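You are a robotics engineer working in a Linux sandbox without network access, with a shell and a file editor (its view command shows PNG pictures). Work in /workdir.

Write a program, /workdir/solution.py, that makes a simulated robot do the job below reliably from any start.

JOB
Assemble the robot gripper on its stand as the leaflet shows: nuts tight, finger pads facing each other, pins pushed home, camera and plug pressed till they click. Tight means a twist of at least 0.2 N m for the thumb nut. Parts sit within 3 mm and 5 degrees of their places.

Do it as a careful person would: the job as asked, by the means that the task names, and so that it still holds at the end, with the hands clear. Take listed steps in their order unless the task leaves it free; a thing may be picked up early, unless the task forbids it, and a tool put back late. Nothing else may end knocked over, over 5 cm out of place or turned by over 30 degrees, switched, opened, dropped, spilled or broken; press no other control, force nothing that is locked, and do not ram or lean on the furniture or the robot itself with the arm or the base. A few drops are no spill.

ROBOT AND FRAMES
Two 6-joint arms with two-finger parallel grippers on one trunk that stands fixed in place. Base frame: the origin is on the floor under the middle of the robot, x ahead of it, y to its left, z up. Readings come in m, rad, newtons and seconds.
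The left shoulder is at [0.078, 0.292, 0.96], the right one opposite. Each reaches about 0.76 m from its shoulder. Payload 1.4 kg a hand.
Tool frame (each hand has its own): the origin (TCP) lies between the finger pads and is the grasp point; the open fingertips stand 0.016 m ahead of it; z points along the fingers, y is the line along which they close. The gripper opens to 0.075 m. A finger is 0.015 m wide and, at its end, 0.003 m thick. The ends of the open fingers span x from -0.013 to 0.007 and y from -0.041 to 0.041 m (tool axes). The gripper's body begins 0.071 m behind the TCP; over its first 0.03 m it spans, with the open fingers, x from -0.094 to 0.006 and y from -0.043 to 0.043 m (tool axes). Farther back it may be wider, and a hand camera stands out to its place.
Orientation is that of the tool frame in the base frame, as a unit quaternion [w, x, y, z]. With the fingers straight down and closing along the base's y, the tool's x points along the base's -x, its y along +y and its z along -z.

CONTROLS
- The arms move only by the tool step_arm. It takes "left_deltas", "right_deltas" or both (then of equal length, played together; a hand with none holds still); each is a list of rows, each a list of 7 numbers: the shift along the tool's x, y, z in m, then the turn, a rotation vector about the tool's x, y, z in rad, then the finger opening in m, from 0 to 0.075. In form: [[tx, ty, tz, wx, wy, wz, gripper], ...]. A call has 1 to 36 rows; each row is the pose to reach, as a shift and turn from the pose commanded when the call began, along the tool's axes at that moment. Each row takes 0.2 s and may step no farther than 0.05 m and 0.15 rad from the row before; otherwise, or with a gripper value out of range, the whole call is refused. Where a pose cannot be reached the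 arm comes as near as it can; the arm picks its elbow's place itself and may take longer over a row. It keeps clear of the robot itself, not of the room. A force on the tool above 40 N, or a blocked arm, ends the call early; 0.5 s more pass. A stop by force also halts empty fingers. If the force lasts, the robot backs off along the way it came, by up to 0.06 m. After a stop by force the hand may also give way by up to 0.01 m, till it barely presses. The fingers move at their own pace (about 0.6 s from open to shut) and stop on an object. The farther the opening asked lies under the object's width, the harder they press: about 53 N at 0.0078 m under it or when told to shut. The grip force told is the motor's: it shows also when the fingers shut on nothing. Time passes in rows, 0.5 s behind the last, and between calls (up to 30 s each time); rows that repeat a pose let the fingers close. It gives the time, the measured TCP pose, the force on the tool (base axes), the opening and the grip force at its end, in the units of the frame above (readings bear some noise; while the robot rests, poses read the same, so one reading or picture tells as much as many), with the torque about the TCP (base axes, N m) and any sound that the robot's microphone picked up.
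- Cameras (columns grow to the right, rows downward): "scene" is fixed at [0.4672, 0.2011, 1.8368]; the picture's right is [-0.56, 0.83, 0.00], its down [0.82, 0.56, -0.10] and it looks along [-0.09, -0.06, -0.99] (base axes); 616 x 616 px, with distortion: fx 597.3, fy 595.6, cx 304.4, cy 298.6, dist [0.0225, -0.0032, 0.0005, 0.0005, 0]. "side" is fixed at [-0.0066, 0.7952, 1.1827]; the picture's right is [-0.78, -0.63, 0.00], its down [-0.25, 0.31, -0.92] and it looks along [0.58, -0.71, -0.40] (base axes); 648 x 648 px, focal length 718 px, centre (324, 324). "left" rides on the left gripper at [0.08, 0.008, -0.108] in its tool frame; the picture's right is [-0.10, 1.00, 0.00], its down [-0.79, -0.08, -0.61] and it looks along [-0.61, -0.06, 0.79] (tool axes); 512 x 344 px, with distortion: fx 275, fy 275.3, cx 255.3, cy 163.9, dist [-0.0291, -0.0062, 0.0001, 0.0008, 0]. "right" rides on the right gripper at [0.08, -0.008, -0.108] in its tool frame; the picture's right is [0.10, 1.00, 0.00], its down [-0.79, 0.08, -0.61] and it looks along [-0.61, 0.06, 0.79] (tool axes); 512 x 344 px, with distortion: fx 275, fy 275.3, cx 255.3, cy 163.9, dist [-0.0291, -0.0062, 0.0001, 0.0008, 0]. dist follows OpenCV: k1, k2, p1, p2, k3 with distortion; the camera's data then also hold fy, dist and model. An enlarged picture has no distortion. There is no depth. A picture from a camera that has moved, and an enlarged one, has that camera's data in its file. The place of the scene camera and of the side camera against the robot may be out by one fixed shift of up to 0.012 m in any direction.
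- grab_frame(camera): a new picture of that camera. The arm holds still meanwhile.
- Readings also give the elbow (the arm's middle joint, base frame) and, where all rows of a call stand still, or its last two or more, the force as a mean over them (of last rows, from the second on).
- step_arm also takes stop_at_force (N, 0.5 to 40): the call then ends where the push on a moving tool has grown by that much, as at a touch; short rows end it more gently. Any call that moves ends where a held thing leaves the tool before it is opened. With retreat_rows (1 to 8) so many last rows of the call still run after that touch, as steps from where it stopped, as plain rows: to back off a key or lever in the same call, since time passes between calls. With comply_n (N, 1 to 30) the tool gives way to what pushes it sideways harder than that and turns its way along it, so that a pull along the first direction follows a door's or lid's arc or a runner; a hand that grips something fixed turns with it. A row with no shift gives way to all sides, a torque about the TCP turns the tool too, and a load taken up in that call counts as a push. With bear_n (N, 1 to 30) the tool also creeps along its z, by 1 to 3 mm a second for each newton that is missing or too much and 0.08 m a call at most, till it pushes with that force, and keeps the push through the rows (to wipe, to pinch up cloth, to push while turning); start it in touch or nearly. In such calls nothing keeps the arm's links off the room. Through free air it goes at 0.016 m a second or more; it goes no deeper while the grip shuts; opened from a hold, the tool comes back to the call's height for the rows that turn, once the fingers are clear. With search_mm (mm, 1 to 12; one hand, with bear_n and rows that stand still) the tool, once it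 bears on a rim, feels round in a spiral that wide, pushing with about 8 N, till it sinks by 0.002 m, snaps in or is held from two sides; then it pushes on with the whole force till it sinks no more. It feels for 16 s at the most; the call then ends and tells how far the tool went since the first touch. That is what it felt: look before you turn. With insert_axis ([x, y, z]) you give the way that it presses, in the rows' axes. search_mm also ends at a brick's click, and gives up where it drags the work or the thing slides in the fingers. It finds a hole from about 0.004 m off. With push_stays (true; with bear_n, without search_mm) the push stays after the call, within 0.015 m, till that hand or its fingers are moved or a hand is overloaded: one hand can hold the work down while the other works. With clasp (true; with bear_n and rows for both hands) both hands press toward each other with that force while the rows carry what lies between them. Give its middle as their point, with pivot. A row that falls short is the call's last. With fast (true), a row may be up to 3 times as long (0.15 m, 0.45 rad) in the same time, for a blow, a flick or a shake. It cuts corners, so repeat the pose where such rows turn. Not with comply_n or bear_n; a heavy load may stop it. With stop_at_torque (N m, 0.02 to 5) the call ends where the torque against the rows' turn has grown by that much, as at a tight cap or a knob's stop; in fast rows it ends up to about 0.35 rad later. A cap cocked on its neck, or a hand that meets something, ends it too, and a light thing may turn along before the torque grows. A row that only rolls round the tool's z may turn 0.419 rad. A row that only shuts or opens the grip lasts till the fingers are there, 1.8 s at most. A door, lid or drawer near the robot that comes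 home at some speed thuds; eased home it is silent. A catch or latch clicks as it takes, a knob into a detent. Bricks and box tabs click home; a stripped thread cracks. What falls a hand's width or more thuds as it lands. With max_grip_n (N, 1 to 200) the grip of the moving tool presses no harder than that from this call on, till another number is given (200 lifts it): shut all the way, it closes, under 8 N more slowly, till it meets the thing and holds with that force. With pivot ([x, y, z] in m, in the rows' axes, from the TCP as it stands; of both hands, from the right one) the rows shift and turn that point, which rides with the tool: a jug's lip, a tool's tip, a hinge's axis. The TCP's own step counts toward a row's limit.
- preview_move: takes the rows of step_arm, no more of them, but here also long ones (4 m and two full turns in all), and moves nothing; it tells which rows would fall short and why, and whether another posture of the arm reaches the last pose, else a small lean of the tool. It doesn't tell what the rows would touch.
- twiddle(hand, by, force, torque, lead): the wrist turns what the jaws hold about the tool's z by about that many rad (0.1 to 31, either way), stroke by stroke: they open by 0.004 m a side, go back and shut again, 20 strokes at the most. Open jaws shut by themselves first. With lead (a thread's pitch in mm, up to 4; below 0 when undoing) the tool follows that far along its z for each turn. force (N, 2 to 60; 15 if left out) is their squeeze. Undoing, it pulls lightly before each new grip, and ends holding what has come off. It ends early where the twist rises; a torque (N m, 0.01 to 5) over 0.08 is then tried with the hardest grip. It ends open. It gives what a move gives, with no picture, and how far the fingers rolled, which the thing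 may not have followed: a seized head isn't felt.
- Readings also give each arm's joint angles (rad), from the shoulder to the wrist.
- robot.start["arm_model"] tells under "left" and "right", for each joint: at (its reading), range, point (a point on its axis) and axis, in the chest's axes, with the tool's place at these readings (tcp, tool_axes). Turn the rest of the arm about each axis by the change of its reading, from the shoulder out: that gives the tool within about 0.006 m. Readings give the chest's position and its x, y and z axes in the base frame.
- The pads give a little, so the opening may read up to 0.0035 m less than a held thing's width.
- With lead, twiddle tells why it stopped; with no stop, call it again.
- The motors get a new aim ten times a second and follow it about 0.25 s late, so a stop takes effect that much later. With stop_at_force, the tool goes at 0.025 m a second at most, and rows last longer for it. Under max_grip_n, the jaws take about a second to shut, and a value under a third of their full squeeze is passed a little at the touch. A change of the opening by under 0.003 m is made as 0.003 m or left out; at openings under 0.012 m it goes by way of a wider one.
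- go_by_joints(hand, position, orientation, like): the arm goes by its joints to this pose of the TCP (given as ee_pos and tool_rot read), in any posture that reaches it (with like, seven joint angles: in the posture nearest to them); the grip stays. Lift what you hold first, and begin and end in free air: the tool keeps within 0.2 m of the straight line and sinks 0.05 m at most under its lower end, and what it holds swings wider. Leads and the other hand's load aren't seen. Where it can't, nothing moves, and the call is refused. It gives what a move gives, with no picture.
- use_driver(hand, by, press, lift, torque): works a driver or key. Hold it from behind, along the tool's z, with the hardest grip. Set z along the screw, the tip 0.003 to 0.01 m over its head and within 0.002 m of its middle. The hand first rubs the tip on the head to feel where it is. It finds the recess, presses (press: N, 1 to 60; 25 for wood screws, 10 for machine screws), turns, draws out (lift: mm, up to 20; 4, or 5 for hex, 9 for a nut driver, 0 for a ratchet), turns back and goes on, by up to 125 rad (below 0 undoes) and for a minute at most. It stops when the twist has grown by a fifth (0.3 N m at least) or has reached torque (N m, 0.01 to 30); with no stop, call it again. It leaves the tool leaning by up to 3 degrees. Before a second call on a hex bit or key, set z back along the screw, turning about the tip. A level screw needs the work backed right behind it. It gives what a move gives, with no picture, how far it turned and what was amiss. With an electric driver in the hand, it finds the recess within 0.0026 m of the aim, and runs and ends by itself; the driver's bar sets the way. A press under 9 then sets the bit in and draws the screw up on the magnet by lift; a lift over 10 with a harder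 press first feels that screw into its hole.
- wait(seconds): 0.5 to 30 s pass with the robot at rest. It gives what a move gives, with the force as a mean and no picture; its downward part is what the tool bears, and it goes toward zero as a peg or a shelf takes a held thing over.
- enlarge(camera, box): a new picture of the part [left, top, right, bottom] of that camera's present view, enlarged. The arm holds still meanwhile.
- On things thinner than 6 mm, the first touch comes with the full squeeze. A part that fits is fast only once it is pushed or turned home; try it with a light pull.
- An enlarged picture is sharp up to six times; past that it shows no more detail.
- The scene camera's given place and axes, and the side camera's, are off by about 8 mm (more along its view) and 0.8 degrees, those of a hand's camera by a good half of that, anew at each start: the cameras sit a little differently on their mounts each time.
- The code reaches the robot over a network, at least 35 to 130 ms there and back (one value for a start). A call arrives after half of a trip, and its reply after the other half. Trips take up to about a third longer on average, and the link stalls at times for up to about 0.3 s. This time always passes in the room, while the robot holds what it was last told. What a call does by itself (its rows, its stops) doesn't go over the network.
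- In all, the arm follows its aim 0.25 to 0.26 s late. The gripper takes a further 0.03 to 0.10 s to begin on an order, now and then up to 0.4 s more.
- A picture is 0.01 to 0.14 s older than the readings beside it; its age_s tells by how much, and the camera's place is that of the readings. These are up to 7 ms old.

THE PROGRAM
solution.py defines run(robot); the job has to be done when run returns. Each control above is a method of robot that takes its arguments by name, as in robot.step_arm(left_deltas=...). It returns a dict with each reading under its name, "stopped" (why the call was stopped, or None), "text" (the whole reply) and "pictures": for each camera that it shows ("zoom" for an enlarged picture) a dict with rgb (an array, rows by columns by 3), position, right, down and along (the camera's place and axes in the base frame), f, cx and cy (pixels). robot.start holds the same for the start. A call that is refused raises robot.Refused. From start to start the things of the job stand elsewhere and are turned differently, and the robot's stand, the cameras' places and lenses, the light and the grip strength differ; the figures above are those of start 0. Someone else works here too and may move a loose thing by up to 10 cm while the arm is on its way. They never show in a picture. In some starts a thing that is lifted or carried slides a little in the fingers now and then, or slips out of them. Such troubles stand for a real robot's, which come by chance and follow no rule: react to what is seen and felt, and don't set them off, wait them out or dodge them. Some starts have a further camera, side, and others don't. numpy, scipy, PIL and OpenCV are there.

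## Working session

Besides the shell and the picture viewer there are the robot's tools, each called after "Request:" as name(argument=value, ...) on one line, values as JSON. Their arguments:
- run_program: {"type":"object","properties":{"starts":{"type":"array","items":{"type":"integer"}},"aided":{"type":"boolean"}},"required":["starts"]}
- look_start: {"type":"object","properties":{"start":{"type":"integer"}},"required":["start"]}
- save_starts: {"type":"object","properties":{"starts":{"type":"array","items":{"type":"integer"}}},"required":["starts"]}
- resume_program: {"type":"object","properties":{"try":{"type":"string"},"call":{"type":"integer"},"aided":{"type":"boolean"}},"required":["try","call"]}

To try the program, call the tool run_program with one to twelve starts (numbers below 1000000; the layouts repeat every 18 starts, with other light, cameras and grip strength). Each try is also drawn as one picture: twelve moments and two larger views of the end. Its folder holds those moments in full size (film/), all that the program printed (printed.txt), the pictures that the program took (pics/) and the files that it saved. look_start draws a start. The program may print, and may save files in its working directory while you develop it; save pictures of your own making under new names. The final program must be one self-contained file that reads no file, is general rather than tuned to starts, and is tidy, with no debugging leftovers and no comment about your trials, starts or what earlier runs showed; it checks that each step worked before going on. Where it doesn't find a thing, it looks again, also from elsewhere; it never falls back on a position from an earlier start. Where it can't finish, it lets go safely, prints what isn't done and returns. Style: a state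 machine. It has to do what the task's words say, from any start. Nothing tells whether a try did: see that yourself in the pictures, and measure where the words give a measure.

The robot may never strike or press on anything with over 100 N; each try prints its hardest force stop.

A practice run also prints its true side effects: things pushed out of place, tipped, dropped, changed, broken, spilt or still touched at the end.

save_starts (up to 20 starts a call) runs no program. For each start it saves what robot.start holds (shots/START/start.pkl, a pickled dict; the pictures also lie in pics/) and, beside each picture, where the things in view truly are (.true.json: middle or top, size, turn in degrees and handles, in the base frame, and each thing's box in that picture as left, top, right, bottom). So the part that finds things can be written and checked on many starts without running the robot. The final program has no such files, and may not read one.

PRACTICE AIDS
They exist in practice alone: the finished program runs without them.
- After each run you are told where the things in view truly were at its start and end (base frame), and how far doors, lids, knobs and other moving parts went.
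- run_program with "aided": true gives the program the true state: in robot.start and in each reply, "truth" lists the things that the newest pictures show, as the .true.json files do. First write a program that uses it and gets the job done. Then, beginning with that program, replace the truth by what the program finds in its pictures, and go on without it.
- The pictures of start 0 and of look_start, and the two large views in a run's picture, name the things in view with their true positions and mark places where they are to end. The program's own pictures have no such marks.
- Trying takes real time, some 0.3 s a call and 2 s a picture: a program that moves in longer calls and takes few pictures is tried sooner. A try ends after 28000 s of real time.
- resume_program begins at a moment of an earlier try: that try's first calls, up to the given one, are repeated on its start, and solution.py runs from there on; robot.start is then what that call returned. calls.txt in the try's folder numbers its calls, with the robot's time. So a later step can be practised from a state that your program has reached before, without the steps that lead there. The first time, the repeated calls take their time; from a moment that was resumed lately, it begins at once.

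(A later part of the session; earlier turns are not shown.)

```bash
cd /workdir; sed -n 300,320p src/m_job.py; cat src/k_plan.py src/l_steps.py
```

```text
        if self.plan is None:
            if hand := self.view(things[0].middle, 0.25, todo[0].tries % 3 - 1.0):
                self.look_round(hand)
                self.world.examine(self.world.eyes[hand], things[0])
            return self.choose
        log('PLAN', self.plan.thing.kind.name, self.plan.hand.name, f'{self.plan.total:.1f}', self.plan.final, 'take', (self.plan.thing.T @ self.plan.skew @ self.plan.grasp)[:3, 2], 'leave', (self.plan.end @ self.plan.grasp)[:3, 2], self.plan.end[:3, 3])
        return self.take

    # ---- handling a part

    def take(self):
        world, plan, hand, thing = self.world, self.plan, self.plan.hand, self.plan.thing
        eye, expected = world.eyes[hand], thing.T

        def behind(back):
            return thing.T @ plan.skew @ plan.grasp @ pose(-EZ * back)

        opening = self.widest(hand, thing, plan.width, behind(0), plan.back)
        self.travel(hand, hand.readings_for(behind(self.farthest(hand, behind(0), plan.back, 0.05, opening))), opening)
        world.take_bearings(eye)
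        world.watch_jaws(hand)


# ---------------------------------------------------------------- planning

GAP = 3.5 * MM


def shifted(way, T):
    return pose(way) @ T


def crowding(clearances, wanted):
    """What it costs to come as near as that to hard things and to piles."""
    hard, piles = clearances[:2]
    return (2 * ramp(hard, wanted, 0) ** 2 + 30 * ramp(hard, 1.5 * MM, -2 * MM) ** 2 + np.where(hard < -2 * MM, 1e3, 0)
            + 2 * ramp(piles, wanted, 0) ** 2 + 12 * ramp(piles, 0, -0.01))


def strain(room):
    """What it costs to come as near as that to the arm's limits."""
    return np.where(room > 0.04, 1.2 * ramp(room, 0.25, 0.04) ** 2, 1e3)


def route(world, hand, goal, opening=0.0):
    """The corners of a clear way through the joints' space to some joint readings, and its cost."""
    load = hand.held and apply(hand.held.local, hand.held.shape.cloud[::2])

    def leg(a, b):
        if (key := (a.tobytes(), b.tobytes())) not in legs:
            postures = hand.spaced([a, b], 0.015)
            hard, piles, top = world.clearance(*hand.balls(postures, max(opening, hand.opening), load), hand.held)
            costs = 1 + 6 * crowding((np.minimum(hard, top), piles), 0.03)
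            if hand.held:
                costs += 3 * ~world.room.on_bench(hand.kinematics.frames(postures)[-1][:, :3, 3], 0.04)
            legs[key] = 0.015 * costs.sum()
        return legs[key]

    def ways_out(q):
        fold = np.array([q[0], *folded(0)[1:5], q[5]])
        lifted, room = hand.kinematics.solve(np.array([pose(EZ * h) for h in (0.04, 0.1)]) @ hand.kinematics.frames(q)[-1])
        ways = [[]] + [[q + s * (fold - q)] for s in (0.25, 0.5, 1)]
        return ways + [[lifted[0]] + way for way in ways[:3]] * bool(room[0] > 0.02) + [[lifted[1]]] * bool(room[1] > 0.02)

    legs, best = {}, (np.inf, None)
    paths = [[hand.q, *out, *back[::-1], goal] for out in ways_out(hand.q) for back in ways_out(goal)]
    tips = [hand.kinematics.frames(np.array(path))[-1][:, :3, 3] for path in paths]
    lengths = [np.linalg.norm(np.diff(tip, axis=0), axis=1).sum() for tip in tips]
    for k in np.argsort(lengths):
        cost = 0.0
        for a, b in zip(paths[k], paths[k][1:]):
            cost += leg(a, b) if max(cost, lengths[k]) < best[0] else np.inf
        best = min(best, (cost, paths[k]), key=lambda entry: entry[0])
    return best[1], best[0]


def view_posture(world, hand, target, distance, azimuth=None):
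    """Joint readings from which the hand's camera has a point in view (along an azimuth, if given), and a cost."""
    aim = rot(EY * -20 * DEG) @ EZ
    R = np.array([hand_down(yaw * DEG) @ rot(EY * tilt * DEG) for yaw in range(-180, 180, 15) for tilt in range(-30, 25, 10)])
    scales = np.repeat([1, 1.2, 1.45, 1.75], len(R))
    T = np.tile(np.eye(4), (len(scales), 1, 1))
    T[:, :3, :3] = np.tile(R, (4, 1, 1))
    sight = T[:, :3, :3] @ aim
    T[:, :3, 3] = target - sight * distance * scales[:, None] - T[:, :3, :3] @ hand.mount[:3, 3]
    q, room = hand.reach(T)
    cost = strain(room - 0.06) + 3 * (scales - 1) + 2 * (sight[:, 2] + 0.8) ** 2 + 0.1 * np.abs(q - hand.q).sum(1)
    if azimuth is not None:
        cost += 3 * np.linalg.norm(sight[:, :2] - 0.6 * rot(EZ * azimuth)[:2, 0], axis=1)
    order = np.argsort(cost)[:80]
    hard, piles, top = world.clearance(*hand.balls(q[order], OPEN))
    cost = cost[order] + 3 * crowding((np.minimum(hard - 0.02, top - 0.05), piles), 0.04)
    return q[order[cost.argmin()]], cost.min()


class Grasps:
    """Ways to hold a part: the tool's pose in its frame, the width, the way to draw back, a cost."""

    def __init__(self, kind, rows):
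        self.pose, self.width, self.cost = (np.array(column) for column in zip(*rows))
        clouds = [apply(inv(G), kind.shape.cloud) for G in self.pose]
        self.back = np.array([(TIP + 14) * MM - X[np.abs(X[:, 0]) < 0.03, 2].min(initial=0.01) for X in clouds]).clip(0, 0.06)
        self.balls = np.array([apply(G, GRIPPER.balls(w + 2 * GAP)[:, :3]) for G, w, _ in rows], np.float32)
        self.radii = GRIPPER.balls(OPEN)[:, 3]


@functools.lru_cache(None)
def ways_to_hold(kind):
    rows = []
    for axis, width, middle, dislike in kind.grips:
        snug = GRIPPER.balls(width * MM + 2 * MM)
        for y in (axis, -axis):
            for turn in np.arange(36) * 10 * DEG:
                z = rot(y * turn) @ -EZ
                for depth in (3.5, 5, 7, 10, 13):
                    G = pose(np.array(middle) * MM, np.stack([np.cross(y, z), y, z], 1)) @ pose((EZ * (depth - TIP) - EX) * MM)
                    if (kind.shape.distance(apply(G, snug[:, :3])) - 1.5 * snug[:, 3]).min() > 0.3 * MM:
                        rows.append((G, width * MM, dislike + 1.2 * ramp(depth, 11, 3) ** 2))
    return rows


class Place:
    """Where a part may be taken or left: poses that come to the same, the way out, turns to make there, costs."""

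    def __init__(self, poses, out, turns=(), cost=0.0):
        self.poses, self.out, self.turns, self.costs = poses, out, turns, np.broadcast_to(cost, len(poses))

    def tool_poses(self, T, G, back):
        """The tool at the place, on the way out with the part, drawn back without it, and turned."""
        at, drawn = T @ G, np.array(G)
        drawn[..., :3, 3] -= G[..., :3, 2] * np.asarray(back)[..., None]
        return np.stack([at, shifted(self.out, at), T @ drawn] + [T @ turned(EZ * a) @ G for a in self.turns], -3)


class Plan:
    """The cheapest way to bring a part to a place: which hand takes it how, and where it goes next.

    Where no grasp suits both ends, the part is set down once or twice on the way and taken anew. `ghosts` will
    be there by the time the part goes in; with `aside` it is set down first, out of their way.
    """

    def __init__(self, world, thing, step, banned=(), ghosts=(), aside=False):
        self.world, self.thing, self.step, self.banned, self.ghosts, self.aside = world, thing, step, banned, ghosts, aside
        self.places, self.entries, self.cost, self.checked = [], [], np.zeros(0), np.zeros(0, bool)
        holder = next((hand for hand in world.hands if hand.held is thing), None)
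        self.grasps = Grasps(thing.kind, ways_to_hold(thing.kind) + ([(inv(thing.local), holder.opening + MM, 0)] if holder else []))
        if holder:
            self.places.append(None)
            self.entries.append((0, world.hands.index(holder), len(self.grasps.pose) - 1, thing.T))
            self.cost, self.checked = np.zeros(1), np.ones(1, bool)
        else:
            skews = np.array([0] if thing.kind.spin == 0 and abs(thing.T[2, 2]) > 0.9 else [0, 8, -8, 16, -16, 28, -28])
            poses = [turned(EZ * skew * DEG, thing.middle) @ thing.T @ twin for skew in skews for twin in thing.kind.twins()]
            self._add([Place(poses, EZ * 0.035, cost=np.repeat(skews, len(poses) // len(skews)) ** 2 / 80)])
        self._add([step.place()])
        self.total, chain = self._search()
        if self.total > 7:
            self._add(self._rests())
            self.total, chain = self._search()
        if chain:
            (_, hand, grasp, start), (place, _, _, self.end) = self.entries[chain[0]], self.entries[chain[1]]
            self.hand, self.final, self.skew = world.hands[hand], place == 1, inv(thing.T) @ start
            self.grasp, self.width, self.back = self.grasps.pose[grasp], self.grasps.width[grasp], self.grasps.back[grasp]

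    def _add(self, places):
        grasps, costs = self.grasps, [self.cost]
        for place in places:
            for T, extra in zip(place.poses, place.costs):
                down = -grasps.pose[:, :3, 2] @ T[2, :3]
                ids = np.flatnonzero((down > -0.1) & (np.abs(grasps.pose[:, :3, 1] @ T[2, :3]) < 0.75))
                top = (grasps.balls[ids] @ T[2, :3].astype(np.float32) - grasps.radii).min(1) + T[2, 3] - BENCH
                ids, top = ids[top > 0.4 * MM], top[top > 0.4 * MM]
                if not len(ids):
                    continue
                poses = place.tool_poses(T, grasps.pose[ids], grasps.back[ids])
                base = (extra + grasps.cost[ids] / 2 + 0.6 * ramp(top, 3 * MM, 0) ** 2 + (8 if place.turns else 0.8) * (1 - down[ids])
                        + 6 * (grasps.pose[ids, :3, 1] @ T[2, :3]) ** 2)
                for k, hand in enumerate(self.world.hands):
                    cost = base + strain(hand.reach(poses)[1].min(1))
                    for other, tool in self.banned:
                        alike = np.abs(poses[:, 0, :3] - tool[:3]) < [0.3, 0.3, 0.3, 0.03]
                        cost += 3 * (other is hand) * alike.all((1, 2))
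                    self.entries += [(len(self.places), k, g, T) for g in ids[cost < 100]]
                    costs.append(cost[cost < 100])
            self.places.append(place)
        self.cost = np.concatenate(costs)
        self.checked = np.concatenate([self.checked, np.zeros(len(self.cost) - len(self.checked), bool)])

    def _rests(self):
        """Free places on the bench to set the part down in."""
        world, kind = self.world, self.thing.kind
        spots = np.stack(np.meshgrid(np.arange(0.2, 0.62, 0.015), np.arange(-0.5, 0.5, 0.015), [BENCH + 0.01]), -1)
        spots = spots.reshape(-1, 3)
        spots = spots[world.room.on_bench(spots, 0.03 + 0.3 * kind.radius)]
        free = np.minimum(*world.clearance(spots[:, None] + EZ * [[0], [0.03]], 0.0, self.thing, 0.08)[:2])
        beside = np.abs(apply(inv(world.stand.T), spots)[:, :2] - [0, -0.025]) - [0.09, 0.075]
        free = np.minimum(free, np.linalg.norm(beside.clip(0), axis=1))
        away = np.array([np.linalg.norm((spots - hand.kinematics.foot)[:, :2], axis=1) for hand in world.hands])
        worth = free.clip(None, 0.07) - 0.3 * (away.min(0) - 0.42).clip(0) - 0.1 * (away.max(0) - 0.45).clip(0)
        places = []
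        for _ in range(8):
            spot = spots[worth.argmax()]
            worth[np.linalg.norm(spots - spot, axis=1) < 0.06] = -1
            for up in kind.set_downs:
                upright = abs(up[2]) == 1
                for yaw in np.arange(1 if upright and not kind.spin else 12 // (kind.spin if upright else 1)) * 30 * DEG:
                    T = kind.resting(up, yaw, spot)
                    places.append(Place([T @ twin for twin in kind.twins()], EZ * 0.035, cost=2.0))
        return places

    def _search(self):
        """Find the cheapest chain of entries, checking for room only those that promise to be part of it."""
        if not self.entries:
            return np.inf, None
        place, hand, grasp = np.array([entry[:3] for entry in self.entries]).T
        hold = hand * len(self.grasps.pose) + grasp
        for _ in range(400):
            resting, rounds = np.where(np.arange(len(self.places)) == 0, 0, np.inf), []
            for k in range(3 if len(self.places) > 2 else 1):
                taken, held = resting[place] + self.cost, np.full(2 * len(self.grasps.pose), np.inf)
                np.minimum.at(held, hold, taken)
                left, resting = held[hold] + self.cost, np.full(len(self.places), np.inf)
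                np.minimum.at(resting, place, left)
                resting[:2 if self.aside and k == 0 else 1] = np.inf
                rounds.append((resting[1], taken, left))
            last = int(np.argmin([entry[0] for entry in rounds]))
            if rounds[last][0] > 60:
                break
            chain, at = [], 1
            for _, taken, left in rounds[last::-1]:
                leave = np.where(place == at, left, np.inf).argmin()
                take = np.where(hold == hold[leave], taken, np.inf).argmin()
                chain, at = [take, leave] + chain, place[take]
            if self.checked[chain].all():
                return rounds[last][0], chain
            for k, entry in enumerate(chain):
                if not self.checked[entry]:
                    rivals = np.flatnonzero((place == place[entry]) & ~self.checked)
                    rivals = rivals[np.argsort(rounds[k // 2][2][rivals] if k % 2 else self.cost[rivals])[:8]]
                    self._check(np.union1d(rivals, entry))
        return np.inf, None

    def _unseen(self, hand, T, tool):
        """The share of the part that other things hide from the hand's camera just before it goes in."""
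        out = pose(self.places[1].out * 0.8)
        solids = [solid for thing in (*self.world.things, *self.ghosts) if thing is not self.thing
                  and np.linalg.norm(thing.middle - T[:3, 3]) < 0.15 for solid in moved(thing.shape.solids, thing.T)]
        return hidden(apply(out @ T, self.thing.shape.cloud[::3]), (out @ tool @ hand.mount)[:3, 3], solids).mean()

    def _check(self, ids):
        balls = []
        for k in ids:
            place, hand, grasp, T = self.entries[k]
            hand = self.world.hands[hand]
            poses = self.places[place].tool_poses(T, self.grasps.pose[grasp], self.grasps.back[grasp])
            poses = np.concatenate([poses, [between(poses[0], other, 0.4) for other in poses[1:]]])
            balls.append(hand.balls(hand.reach(poses)[0], self.grasps.width[grasp] + 2 * GAP, at=poses))
            if place == 1:
                self.cost[k] += 8 * self._unseen(hand, T, poses[0])
            if place > 1:
                spot = apply(T, self.thing.shape.cloud)
                self.cost[k] += crowding(self.world.clearance(spot[None], 6 * MM, self.thing), 0.01)[0]
                self.cost[k] += 1e3 * (not self.world.room.on_bench(spot, 0.005).all())
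        ghosts = () if self.aside and place == 0 else self.ghosts
        clear = self.world.clearance(np.concatenate([X for X, _ in balls]), balls[0][1], self.thing, ghosts=ghosts)
        self.cost[ids] += crowding([d.reshape(len(ids), -1).min(1) for d in clear], 0.009)
        self.checked[ids] = True


# ---------------------------------------------------------------- the leaflet

THREAD, PITCH, TIGHT = 6.2 * MM, 1 * MM, 0.3


class Step:
    """One part of the leaflet: its seat on a host (mm), how deep it goes in along its own z, and how hard (N)."""

    def __init__(self, kind, host, at, depth, push, R=None, turns=(), clicks=False):
        self.kind, self.host, self.seat = kind, host, pose(np.array(at) * MM, R)
        self.depth, self.lead, self.push = depth * MM, min(depth / 3, 5) * MM, push
        self.turns, self.clicks = turns, clicks
        self.thing, self.out, self.tries, self.clicked = None, self.depth, 0, False

    @property
    def done(self):
        return self.thing is not None and self.thing.fitted

    def goal(self, out=0.0):
        return (self.host.thing.T if self.host.done else self.host.goal()) @ self.seat @ pose(EZ * out)

    def place(self):
        poses = [self.goal() @ twin for twin in self.kind.twins()]
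        return Place(poses, poses[0][:3, 2] * (self.depth + 8 * MM), self.turns)


def leaflet():
    stand = Step(STAND, None, (0, 0, 0), 0, 0)
    spacer = Step(SPACER, stand, (0, 0, 41.8), 42, 8)
    bracket = Step(BRACKET, stand, (0, 0, 53.8), 30, 8)
    body = Step(BODY, stand, (0, 0, 63.8), 20, 8)
    nuts = [Step(NUT, stand, (x, 0, 71.5), 12, 4, turns=(-0.8, 0.8)) for x in (-57, 57)]
    fingers = [Step(FINGER, body, (x, 0, 46.2), 20, 8, rot(EZ * math.pi * (x > 0))) for x in (-17, 17)]
    pins = [Step(PIN, body, (x, 15, 57.1), 30, 11, FRONT) for x in (-17, 17)]
    camera = Step(CAMERA, bracket, (0, -56, 10), 9, 28, clicks=True)
    plug = Step(PLUG, camera, (14, 0, 17.5), 8.5, 28, clicks=True)
    return [stand, spacer, bracket, body, *nuts, *fingers, *pins, camera, plug]
```

```bash
cd /workdir; cat src/e_parts.py src/h_hand.py
```

```text
# ---------------------------------------------------------------- the parts

BENCH = 0.72
FRONT = rot(EX * math.pi / 2)


class Kind:
    """One kind of part: its shape, the axes that can point up at rest, and where it can be gripped.

    `spin` tells how many turns about its z leave it looking the same (0: it is round). A grip is the closing
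    axis, the width there (mm), the middle of the grip (mm) and how much less it is liked.
    """

    def __init__(self, name, shape, colour, count, spin, rests, rare_rests=(), grips=(), set_downs=()):
        self.name, self.shape, self.colour, self.count, self.spin = name, shape, colour, count, spin
        self.rests, self.rare_rests, self.grips = list(rests), list(rare_rests), list(grips)
        self.set_downs = list(set_downs or rests)
        low, high = shape.cloud.min(0), shape.cloud.max(0)
        self.middle, self.size = (low + high) / 2, high - low
        self.radius = np.linalg.norm(self.size) / 2

    def resting(self, up, yaw, spot):
        """The pose on the bench with the axis `up` upward and the middle over `spot`."""
        tip = np.cross(up, EZ)
        R = rot(EZ * yaw) @ rot(unit(tip) * math.acos(up[2]) if tip.any() else EX * math.acos(up[2]))
        middle = R @ self.middle
        return pose([spot[0] - middle[0], spot[1] - middle[1], BENCH - (self.shape.cloud @ R[2]).min()], R)

    def twins(self):
        """The turns about its z that change nothing."""
        count = self.spin or 24
        return [turned(EZ * 2 * math.pi * k / count) for k in range(count)]


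PLATE = dict(ends=(0.3, 1), creases=(0, 1, 0))


def stand_shape():
    shape = Shape(1.5).box((110, 80, 6), (0, 0, 3), BLACK, fillet=0.8, ends=(0.5, 1))
    for x, y in ((1, 1), (1, -1), (-1, 1), (-1, -1)):
        shape.hole(7.5, (46.2 * x, 31 * y, 6.2), METAL, dark_inside=False)
    shape.rod(57.5, 6, 25, BLACK, ends=(0, 0.5))
    shape.box((140, 43.8, 9.8), (0, 0, 36.9), METAL, fillet=0.6, ends=(0.6, 1), creases=(0, 0.6, 0))
    for x in (-57, 57):
        shape.rod(5.8, 41.8, 83.7, METAL, at=(x, 0), fillet=1.2, ends=(0, 1))
    return shape


def spacer_shape():
    shape = Shape(1.5).box((140, 44, 12), (0, 0, 6), WHITE, 6.4, 0.4, **PLATE)
    return shape.hole(6, (-57, 0, 11.2), WHITE).hole(6, (57, 0, 11.2), WHITE)


def bracket_shape():
    shape = Shape(1.5).box((140, 44, 10), (0, 0, 5), BLUE, 6.4, 0.6, ends=(0.6, 1), creases=(0, 0.4, 0))
    shape.hole(7.6, (-57, 0, 10), BLUE).hole(7.6, (57, 0, 10), BLUE)
    shape.box((51.4, 54.7, 10), (0, -48.35, 5), BLUE, ends=(0.6, 1), creases=(0, 0.4, 0))
    return shape.mark((26, 16), (0, -56, 10), BLUE)


def body_shape():
    shape = Shape(1.5).box((140, 44, 7.7), (0, 0, 3.85), BLACK, 6.2, 0.6)
    shape.hole(7.4, (-57, 0, 7.7), BLACK).hole(7.4, (57, 0, 7.7), BLACK)
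    shape.box((57.6, 44, 42), (0, 0, 25), BLACK, fillet=3.8, ends=(0, 1))
    shape.patch((44.6, 20.7), (0, -22.1, 26.6), WHITE, FRONT)
    for x in (-17, 17):
        shape.box((20.1, 29.9, 20), (x, 0, 56), METAL, fillet=0.3, creases=(0, 0.4, 0.3))
        shape.mark((10.4, 14.6), (x, 0, 66), METAL).hole(4.8, (x, -15, 57.1), METAL, R=FRONT)
    return shape


def nut_shape():
    shape = Shape().rod(20, 0, 5, BRASS, ends=(0.5, 0))
    return shape.rod(25.8, 5, 26, BRASS, ends=(0.5, 1), creases=(0, 0.6, 0)).hole(6.6, (0, 0, 26), BRASS)


def finger_shape():
    shape = Shape().box((9.8, 14, 20), (0, 0, 10), METAL, fillet=0.6, ends=(1, 0), creases=(0.2, 0, 0.2))
    shape.hole(5.8, (0, -7, 10), METAL, R=FRONT).hole(5.8, (0, 7, 10), METAL, R=FRONT.T)
    shape.box((13.8, 18.1, 48.4), (0, 0, 44.2), METAL, fillet=1.2, creases=(0.1, 0.5, 0.2))
    return shape.box((4, 16.3, 27), (7.9, 0, 53.5), BLUE, fillet=0.8)


def pin_shape():
    return Shape().box((15, 15, 22), (0, 0, 41), RED, fillet=2.5).rod(5, 0, 30, METAL, fillet=0.8, ends=(1, 0))


def camera_shape():
    shape = Shape().box((24.2, 14.2, 9), (0, 0, -4.5), BLACK, fillet=1.0, ends=(1, 0))
    shape.box((52.1, 32.1, 26), (0, 0, 13), YELLOW, 4, 1.2).hole(12.2, (14, 0, 26), YELLOW)
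    return shape.rod(20, 26, 30.8, BLACK, at=(-11, 0), fillet=0.6)


def plug_shape():
    shape = Shape().rod(9.9, 0, 8.5, METAL, fillet=0.8, ends=(1, 0)).rod(14.8, 8.5, 19.4, METAL, fillet=0.3)
    return shape.rod(14.2, 19.4, 32.9, ORANGE, fillet=3.2, ends=(0, 1))


def tray_shape():
    shape = Shape(1.5).box((170, 44, 12), (0, 0, 6), WHITE, 4, 0.6, **PLATE).mark((26, 16), (36, 0, 12), WHITE)
    return shape.mark((11.5, 15.5), (-66, 0, 12), WHITE).mark((11.5, 15.5), (-22, 0, 12), WHITE)


def holder_shape():
    return Shape().box((28, 28, 10), (0, 0, 5), WHITE, 4, **PLATE).hole(10.7, (0, 0, 10), WHITE)


STAND = Kind("stand", stand_shape(), METAL, 1, 2, [EZ])
TRAY = Kind("tray", tray_shape(), WHITE, 1, 1, [EZ])
HOLDER = Kind("holder", holder_shape(), WHITE, 1, 4, [EZ])
SPACER = Kind("spacer plate", spacer_shape(), WHITE, 1, 2, [EZ], [EY], [(EY, 44, (0, 0, 6), 0), (EY, 44, (25, 0, 6), 0.5)])
BRACKET = Kind("camera bracket", bracket_shape(), BLUE, 1, 1, [EZ], [],
               [(EY, 44, (40, 0, 5), 0), (EY, 44, (-40, 0, 5), 0), (EX, 52, (0, -38, 5), 0.5)])
BODY = Kind("gripper body", body_shape(), BLACK, 1, 1, [EZ], [EY, -EY],
            [(EY, 44, (0, 0, 34), 0), (EX, 58, (0, 0, 34), 0.2)])
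NUT = Kind("thumb nut", nut_shape(), BRASS, 2, 0, [EZ], [-EZ, EY], [(EX, 26, (0, 0, 16), 0)])
FINGER = Kind("padded finger", finger_shape(), BLUE, 2, 1, [EZ, EY, -EY, EX], [-EZ, -EX],
              [(EY, 18, (0, 0, 56), 0), (EX, 17, (1.5, 0, 57), 0.2)], [EZ, EY, -EY])
PIN = Kind("lock pin", pin_shape(), RED, 2, 4, [EY], [-EZ], [(EX, 15, (0, 0, 43), 0)])
CAMERA = Kind("wrist camera", camera_shape(), YELLOW, 1, 1, [EY, -EY], [EZ, EX, -EX],
              [(EX, 52, (0, 0, 13), 0), (EY, 32, (0, 0, 14), 0)], [EY, -EY, EZ])
PLUG = Kind("link plug", plug_shape(), ORANGE, 1, 0, [EY], [EZ, -EZ], [(EX, 14.5, (0, 0, 22), 0)])
LOOKALIKES = [[BRACKET], [BODY], [TRAY, SPACER], [CAMERA], [PIN], [HOLDER, NUT], [PLUG], [FINGER]]


# ---------------------------------------------------------------- the hands

OPEN = 0.075
TIP = 14.4
JAW_LEVELS = np.array([(TIP, -4.0, 2.8), (-0.8, -16.6, 5.3), (-13.9, -25, 7.5), (-30.6, -35.6, 14.5),
                       (-45, -90, 20.5), (-70, -94, 25)])
PLAY = spread(0.45, 0.09)
FRICTION = np.array([2.2, 7, 3, 3, 3.5, 2.8]) * 1e-3
STIFFNESS = np.array([80, 80, 80, 10, 10, 10.0])


def jaw_corners(z):
    """The corners (mm) of a shut jaw's section at the tool's z."""
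    far, thick = (np.interp(-z, -JAW_LEVELS[:, 0], JAW_LEVELS[:, k]) for k in (1, 2))
    return np.array([(far, 0, z), (6.6, 0, z), (6.6, thick, z), (far, thick, z)])


def round_about(corners, step):
    """Points every `step` or so along a closed outline."""
    return np.vstack([np.linspace(a, b, int(np.linalg.norm(b - a) / step) + 1, endpoint=False)
                      for a, b in zip(corners, np.roll(corners, -1, 0))])


def block(x, y, z):
    return np.array([(a, b, c) for a in x for b in y for c in z], float)


class Gripper:
    """The gripper in its tool frame: as balls to keep clear with, as solids that hide things, and as an outline."""

    def __init__(self):
        levels = [(TIP, 3.5), (10, 4), (6, 4), (1, 5), (-4, 5), (-9, 5), (-14, 5), (-20, 6), (-26, 6), (-32, 7),
                  (-38, 8), (-45, 9), (-54, 11), (-63, 11)]
        self.jaw = np.vstack([round_about(jaw_corners(z), step) for z, step in levels]) * MM
        plate = np.vstack([round_about(block((-90, 3), (-44, 44), [z])[[0, 1, 3, 2]], 13) for z in (-74, -94)])
        floor = block(np.linspace(-77, -10, 6), np.linspace(-31, 31, 6), [-74])
        more = [(-44, 0, z, 32) for z in (-115, -140, -166)] + [(x, 0, -116, 12) for x in (5, 25, 45, 65)]
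        more += [(90, 0, -120, 24), (-1, 56, -80, 12), (-1, -56, -80, 12)]
        self.body = np.vstack([np.c_[plate, np.full(len(plate), 5)], np.c_[floor, np.full(len(floor), 5)], more]) * MM

    def balls(self, opening):
        jaw = np.c_[self.jaw + EY * opening / 2, np.zeros(len(self.jaw))]
        return np.vstack([jaw, jaw * [1, -1, 1, 1], self.body])

    @staticmethod
    @functools.lru_cache(64)
    def solids(opening):
        pieces = [block((-94, 8), (-65, 65), (-64, -100)), block((-76, -12), (-32, 32), (-100, -200)),
                  block((0, 105), (-20, 20), (-125, -140))]
        for levels in ((TIP, -0.8, -13.9), (-13.9, -30.6), (-30.6, -45, -70)):
            corners = np.vstack([jaw_corners(z) for z in levels]) + EY * opening / 2 / MM
            pieces += [corners, corners * [1, -1, 1]]
        return [(N, far + MM, middle, radius + 2 * MM) for N, far, middle, radius in (hull(p * MM) for p in pieces)]

    @staticmethod
    @functools.lru_cache(8)
    def outline(opening):
        shape = Shape()
        for side in (np.array([1, 1, 1]), np.array([1, -1, 1])):
            inner = (np.array([(-35.6, 0, -30.6), (-16.6, 0, -0.8), (-4.2, 0, 13.2), (6.2, 0, 13.2)])
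                     + EY * opening / 2 / MM) * side
            outer = (np.array([(6.5, 2.8, 13.6), (6.8, 7.5, -13.9), (7.1, 22.4, -50)]) + EY * opening / 2 / MM) * side
            for a, b in zip(inner, inner[1:]):
                shape.line(a, b, EX - EZ, -EY * side + EZ - EX)
            for a, b in zip(outer, outer[1:]):
                shape.line(a, b, EX - EZ, EY * side)
        return shape


GRIPPER = Gripper()


class Mishap(Exception):
    """A move did not go as it should."""


class Hand:
    """One arm. It is told where its tool should truly be, and makes up for the errors that the belief knows of."""

    def __init__(self, robot, name, belief):
        model = robot.start["arm_model"][name]
        self.robot, self.name = robot, name
        self.side = 1 if name == "left" else -1
        self.kinematics = Kinematics(model, np.array(robot.start["chest position"]))
        A = adjoint(pose(self.kinematics.foot))
        self.base = Frame(belief, None, pose(), A @ spread([15, 15, 10], 1.2) @ A.T)
        self.joints = Joints(belief, self.base, self.kinematics)
        self.play = Frame(belief, self.joints, pose(), PLAY)
        self.tool = Frame(belief, self.play, pose(), spread([0.7, 0.7, 2], 0.2))
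        self.told = pose(robot.start[name + "_ee_pos"], np.array(model["tool_axes"]).T)
        self.mount = inv(self.told) @ Picture(robot.start["pictures"][name]).told
        self.camera = Frame(belief, self.tool, self.mount, spread([2.6, 2.8, 5.4], 0.35))
        self.joints.read(self.kinematics.solve(self.told)[0])
        self.reply, self.asked, self.held, self.moves, self.clicks = robot.start, OPEN, None, 0, 0
        self.aim, self.sag, self.lag = self.q, np.zeros(6), np.zeros(6)

    @property
    def q(self):
        return self.joints.q

    @property
    def opening(self):
        return self.reply[self.name + "_opening"]

    @property
    def force(self):
        return np.array(self.reply.get(self.name + "_mean force", self.reply[self.name + "_wrist_force"]))

    def read(self, told):
        """Take a new reading of the tool's pose."""
        way = np.linalg.norm(difference(self.told, told) * [1, 1, 1, 0.2, 0.2, 0.2])
        self.play.fade(math.exp(-way / 0.08), PLAY)
        self.told = told
        self.joints.read(self.kinematics.solve(told)[0])

    def take(self, reply):
        w, *xyz = reply[self.name + "_tool_rot"]
        self.reply = reply
        self.moves += 1
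        self.clicks += "snap" in reply["text"] or "click" in reply["text"]
        self.read(pose(reply[self.name + "_ee_pos"], Rotation.from_quat([*xyz, w]).as_matrix()))
        return reply

    def reach(self, T):
        """For many tool poses: roughly the joint readings there, and the room left within the arm's limits."""
        return self.kinematics.solve(inv(self.base.T) @ T, self.joints.errors[:6])

    def readings_for(self, T):
        """The joint readings at which the tool truly is at T."""
        true = q = self.kinematics.solve(inv(self.base.T) @ T @ inv(self.play.local @ self.tool.local))[0]
        for _ in range(3):
            q = true - self.joints.terms(q, self.joints.lag_at(q)) @ self.joints.errors
        return q

    def balls(self, q, opening, load=None, at=None):
        """For many joint readings: the middles and the radii of balls that cover the forearm, the hand and a load."""
        _, elbow, pitch, wrist, T = self.kinematics.frames(q + self.joints.errors[:6])
        T = T if at is None else inv(self.base.T) @ at
        local = GRIPPER.balls(opening)
        if load is not None:
            local = np.vstack([local, np.c_[load, np.zeros(len(load))]])
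        motor = np.cross(wrist - pitch, np.cross(EZ, (pitch - self.kinematics.foot) * [1, 1, 0]))
        motor /= np.linalg.norm(motor, axis=-1, keepdims=True)
        arm = [elbow + (pitch - elbow) * s for s in np.linspace(0, 1, 6)] + [wrist + motor * s for s in (-0.065, 0.04)]
        middles = np.concatenate([local[:, :3] @ T[:, :3, :3].transpose(0, 2, 1) + T[:, None, :3, 3], np.stack(arm, 1)], 1)
        return apply(self.base.T, middles), np.concatenate([local[:, 3], [0.05] * 6, [0.038] * 2])

    def solids(self):
        """What the arm hides, in the room's frame."""
        middles, radii = self.balls(self.q[None], self.opening)
        cube = block(*[(-1, 1)] * 3)
        pieces = [np.vstack([middles[0, k] + 0.85 * radii[k] * cube for k in ends]) for ends in ((-8, -3), (-3, -2, -1))]
        return [hull(piece) for piece in pieces] + moved(GRIPPER.solids(self.opening), self.tool.T)

    def send(self, aims, openings, **options):
        """Give the motors a row of aims (joint angles), with more between them where a step is too long."""
        rows, last = [], self.aim
        for aim, opening in zip(aims, np.broadcast_to(openings, len(aims))):
            d = difference(*self.kinematics.frames(np.array([last, aim]))[-1])
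            count = int(max(np.linalg.norm(d[:3]) / 0.046, np.linalg.norm(d[3:]) / 0.14)) + 1
            rows += [(q, float(np.clip(opening, 0, OPEN))) for q in np.linspace(last, aim, count + 1)[1:]]
            last = aim
        for k in range(0, len(rows), 36):
            part, openings = zip(*rows[k:k + 36])
            deltas = inv(self.kinematics.frames(self.aim)[-1]) @ self.kinematics.frames(np.array(part))[-1]
            deltas = [[*map(float, D[:3, 3]), *map(float, rotvec(D)), o] for D, o in zip(deltas, openings)]
            reply = self.robot.step_arm(**{self.name + "_deltas": deltas}, **options)
            short = "out of reach" in reply["text"]
            for aim in [] if reply["stopped"] or short else part[:-1]:
                self.joints.pass_by(aim - self.sag - self.lag)
            self.aim, self.asked = part[-1], openings[-1]
            if self.take(reply)["stopped"]:
                self.aim = self.q
                break
            if short:
                self.aim = self.q + self.sag
                raise Mishap("the arm could not follow")
        if self.held and self.asked == 0 and self.opening < 3 * MM:
            raise Mishap(f"the {self.held.kind.name} has left the hand")
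        return self.reply

    def pushing(self, force, point):
        """The wrench in the tool's frame for a force at a point of the room."""
        force, point = force @ self.tool.T[:3, :3], apply(inv(self.tool.T), point)
        return np.concatenate([force, np.cross(point, force)])

    def give(self, wrench):
        """How far the aim must lie beyond the joints for the tool to exert a force and torque (tool frame)."""
        return self.kinematics.jacobian(self.q).T @ wrench / STIFFNESS

    def follow(self, postures, openings=None, push=None, **options):
        """Go through joint readings that lie a row apart, aiming off by the sag and the friction.

        In touch with something, `push` is the wrench to exert, or one for each row. Else the sag is learnt anew.
        """
        aims, begin, last = [], self.q, self.q
        self.lag = (self.aim - self.q - self.sag).clip(-FRICTION, FRICTION)
        for q, wrench in zip(postures, np.broadcast_to(0 if push is None else push, (len(postures), 6))):
            self.lag, last = (self.lag + 4 * (q - last)).clip(-FRICTION, FRICTION), q
            aims.append(q + self.sag + self.lag + (self.give(wrench) if wrench.any() else 0))
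        reply = self.send(aims, self.asked if openings is None else openings, **options)
        if reply["stopped"] and not options and not np.any(push):
            raise Mishap(reply["stopped"])
        if push is None and not reply["stopped"]:
            share = 0.4 + 0.6 * ramp(np.abs(postures[-1] - begin).max(), 0.03, 0.2)
            self.sag = (self.sag + share * (postures[-1] - self.q)).clip(-0.06, 0.06)
        return reply

    def spaced(self, corners, step=0.04):
        """Postures a row apart along straight lines in the joints' space."""
        out = []
        for a, b in zip(corners, corners[1:]):
            T = self.kinematics.frames(np.linspace(a, b, 9))[-1]
            size = np.array([difference(A, B) for A, B in zip(T, T[1:])]).reshape(8, 2, 3)
            count = int(8 * (np.linalg.norm(size, axis=2) / [step, 3.3 * step]).max()) + 1
            out.append(np.linspace(a, b, count + 1)[1:])
        return np.vstack(out)

    def line(self, *goals, step=0.02):
        """Postures that take the tool along straight lines through some poses."""
        poses = []
        for A, B in zip((self.tool.T,) + goals, goals):
            d = difference(A, B)
            count = int(max(np.linalg.norm(d[:3]) / step, np.linalg.norm(d[3:]) / 0.12)) + 1
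            poses += [between(A, B, (k + 1) / count) for k in range(count)]
        return np.array([self.readings_for(T) for T in poses])

    def go(self, *goals, step=0.02, opening=None, **options):
        return self.follow(self.line(*goals, step=step), opening, **options)

    def grip(self, opening, **options):
        return self.follow(np.array([self.q] * 3), opening, **options)


def folded(swing):
    """Joint angles with the hand drawn in, high over the bench; the swing counts toward the other arm."""
    return np.array([swing, -0.48, 2.0, 1.46, math.pi / 2, 0.7])
```

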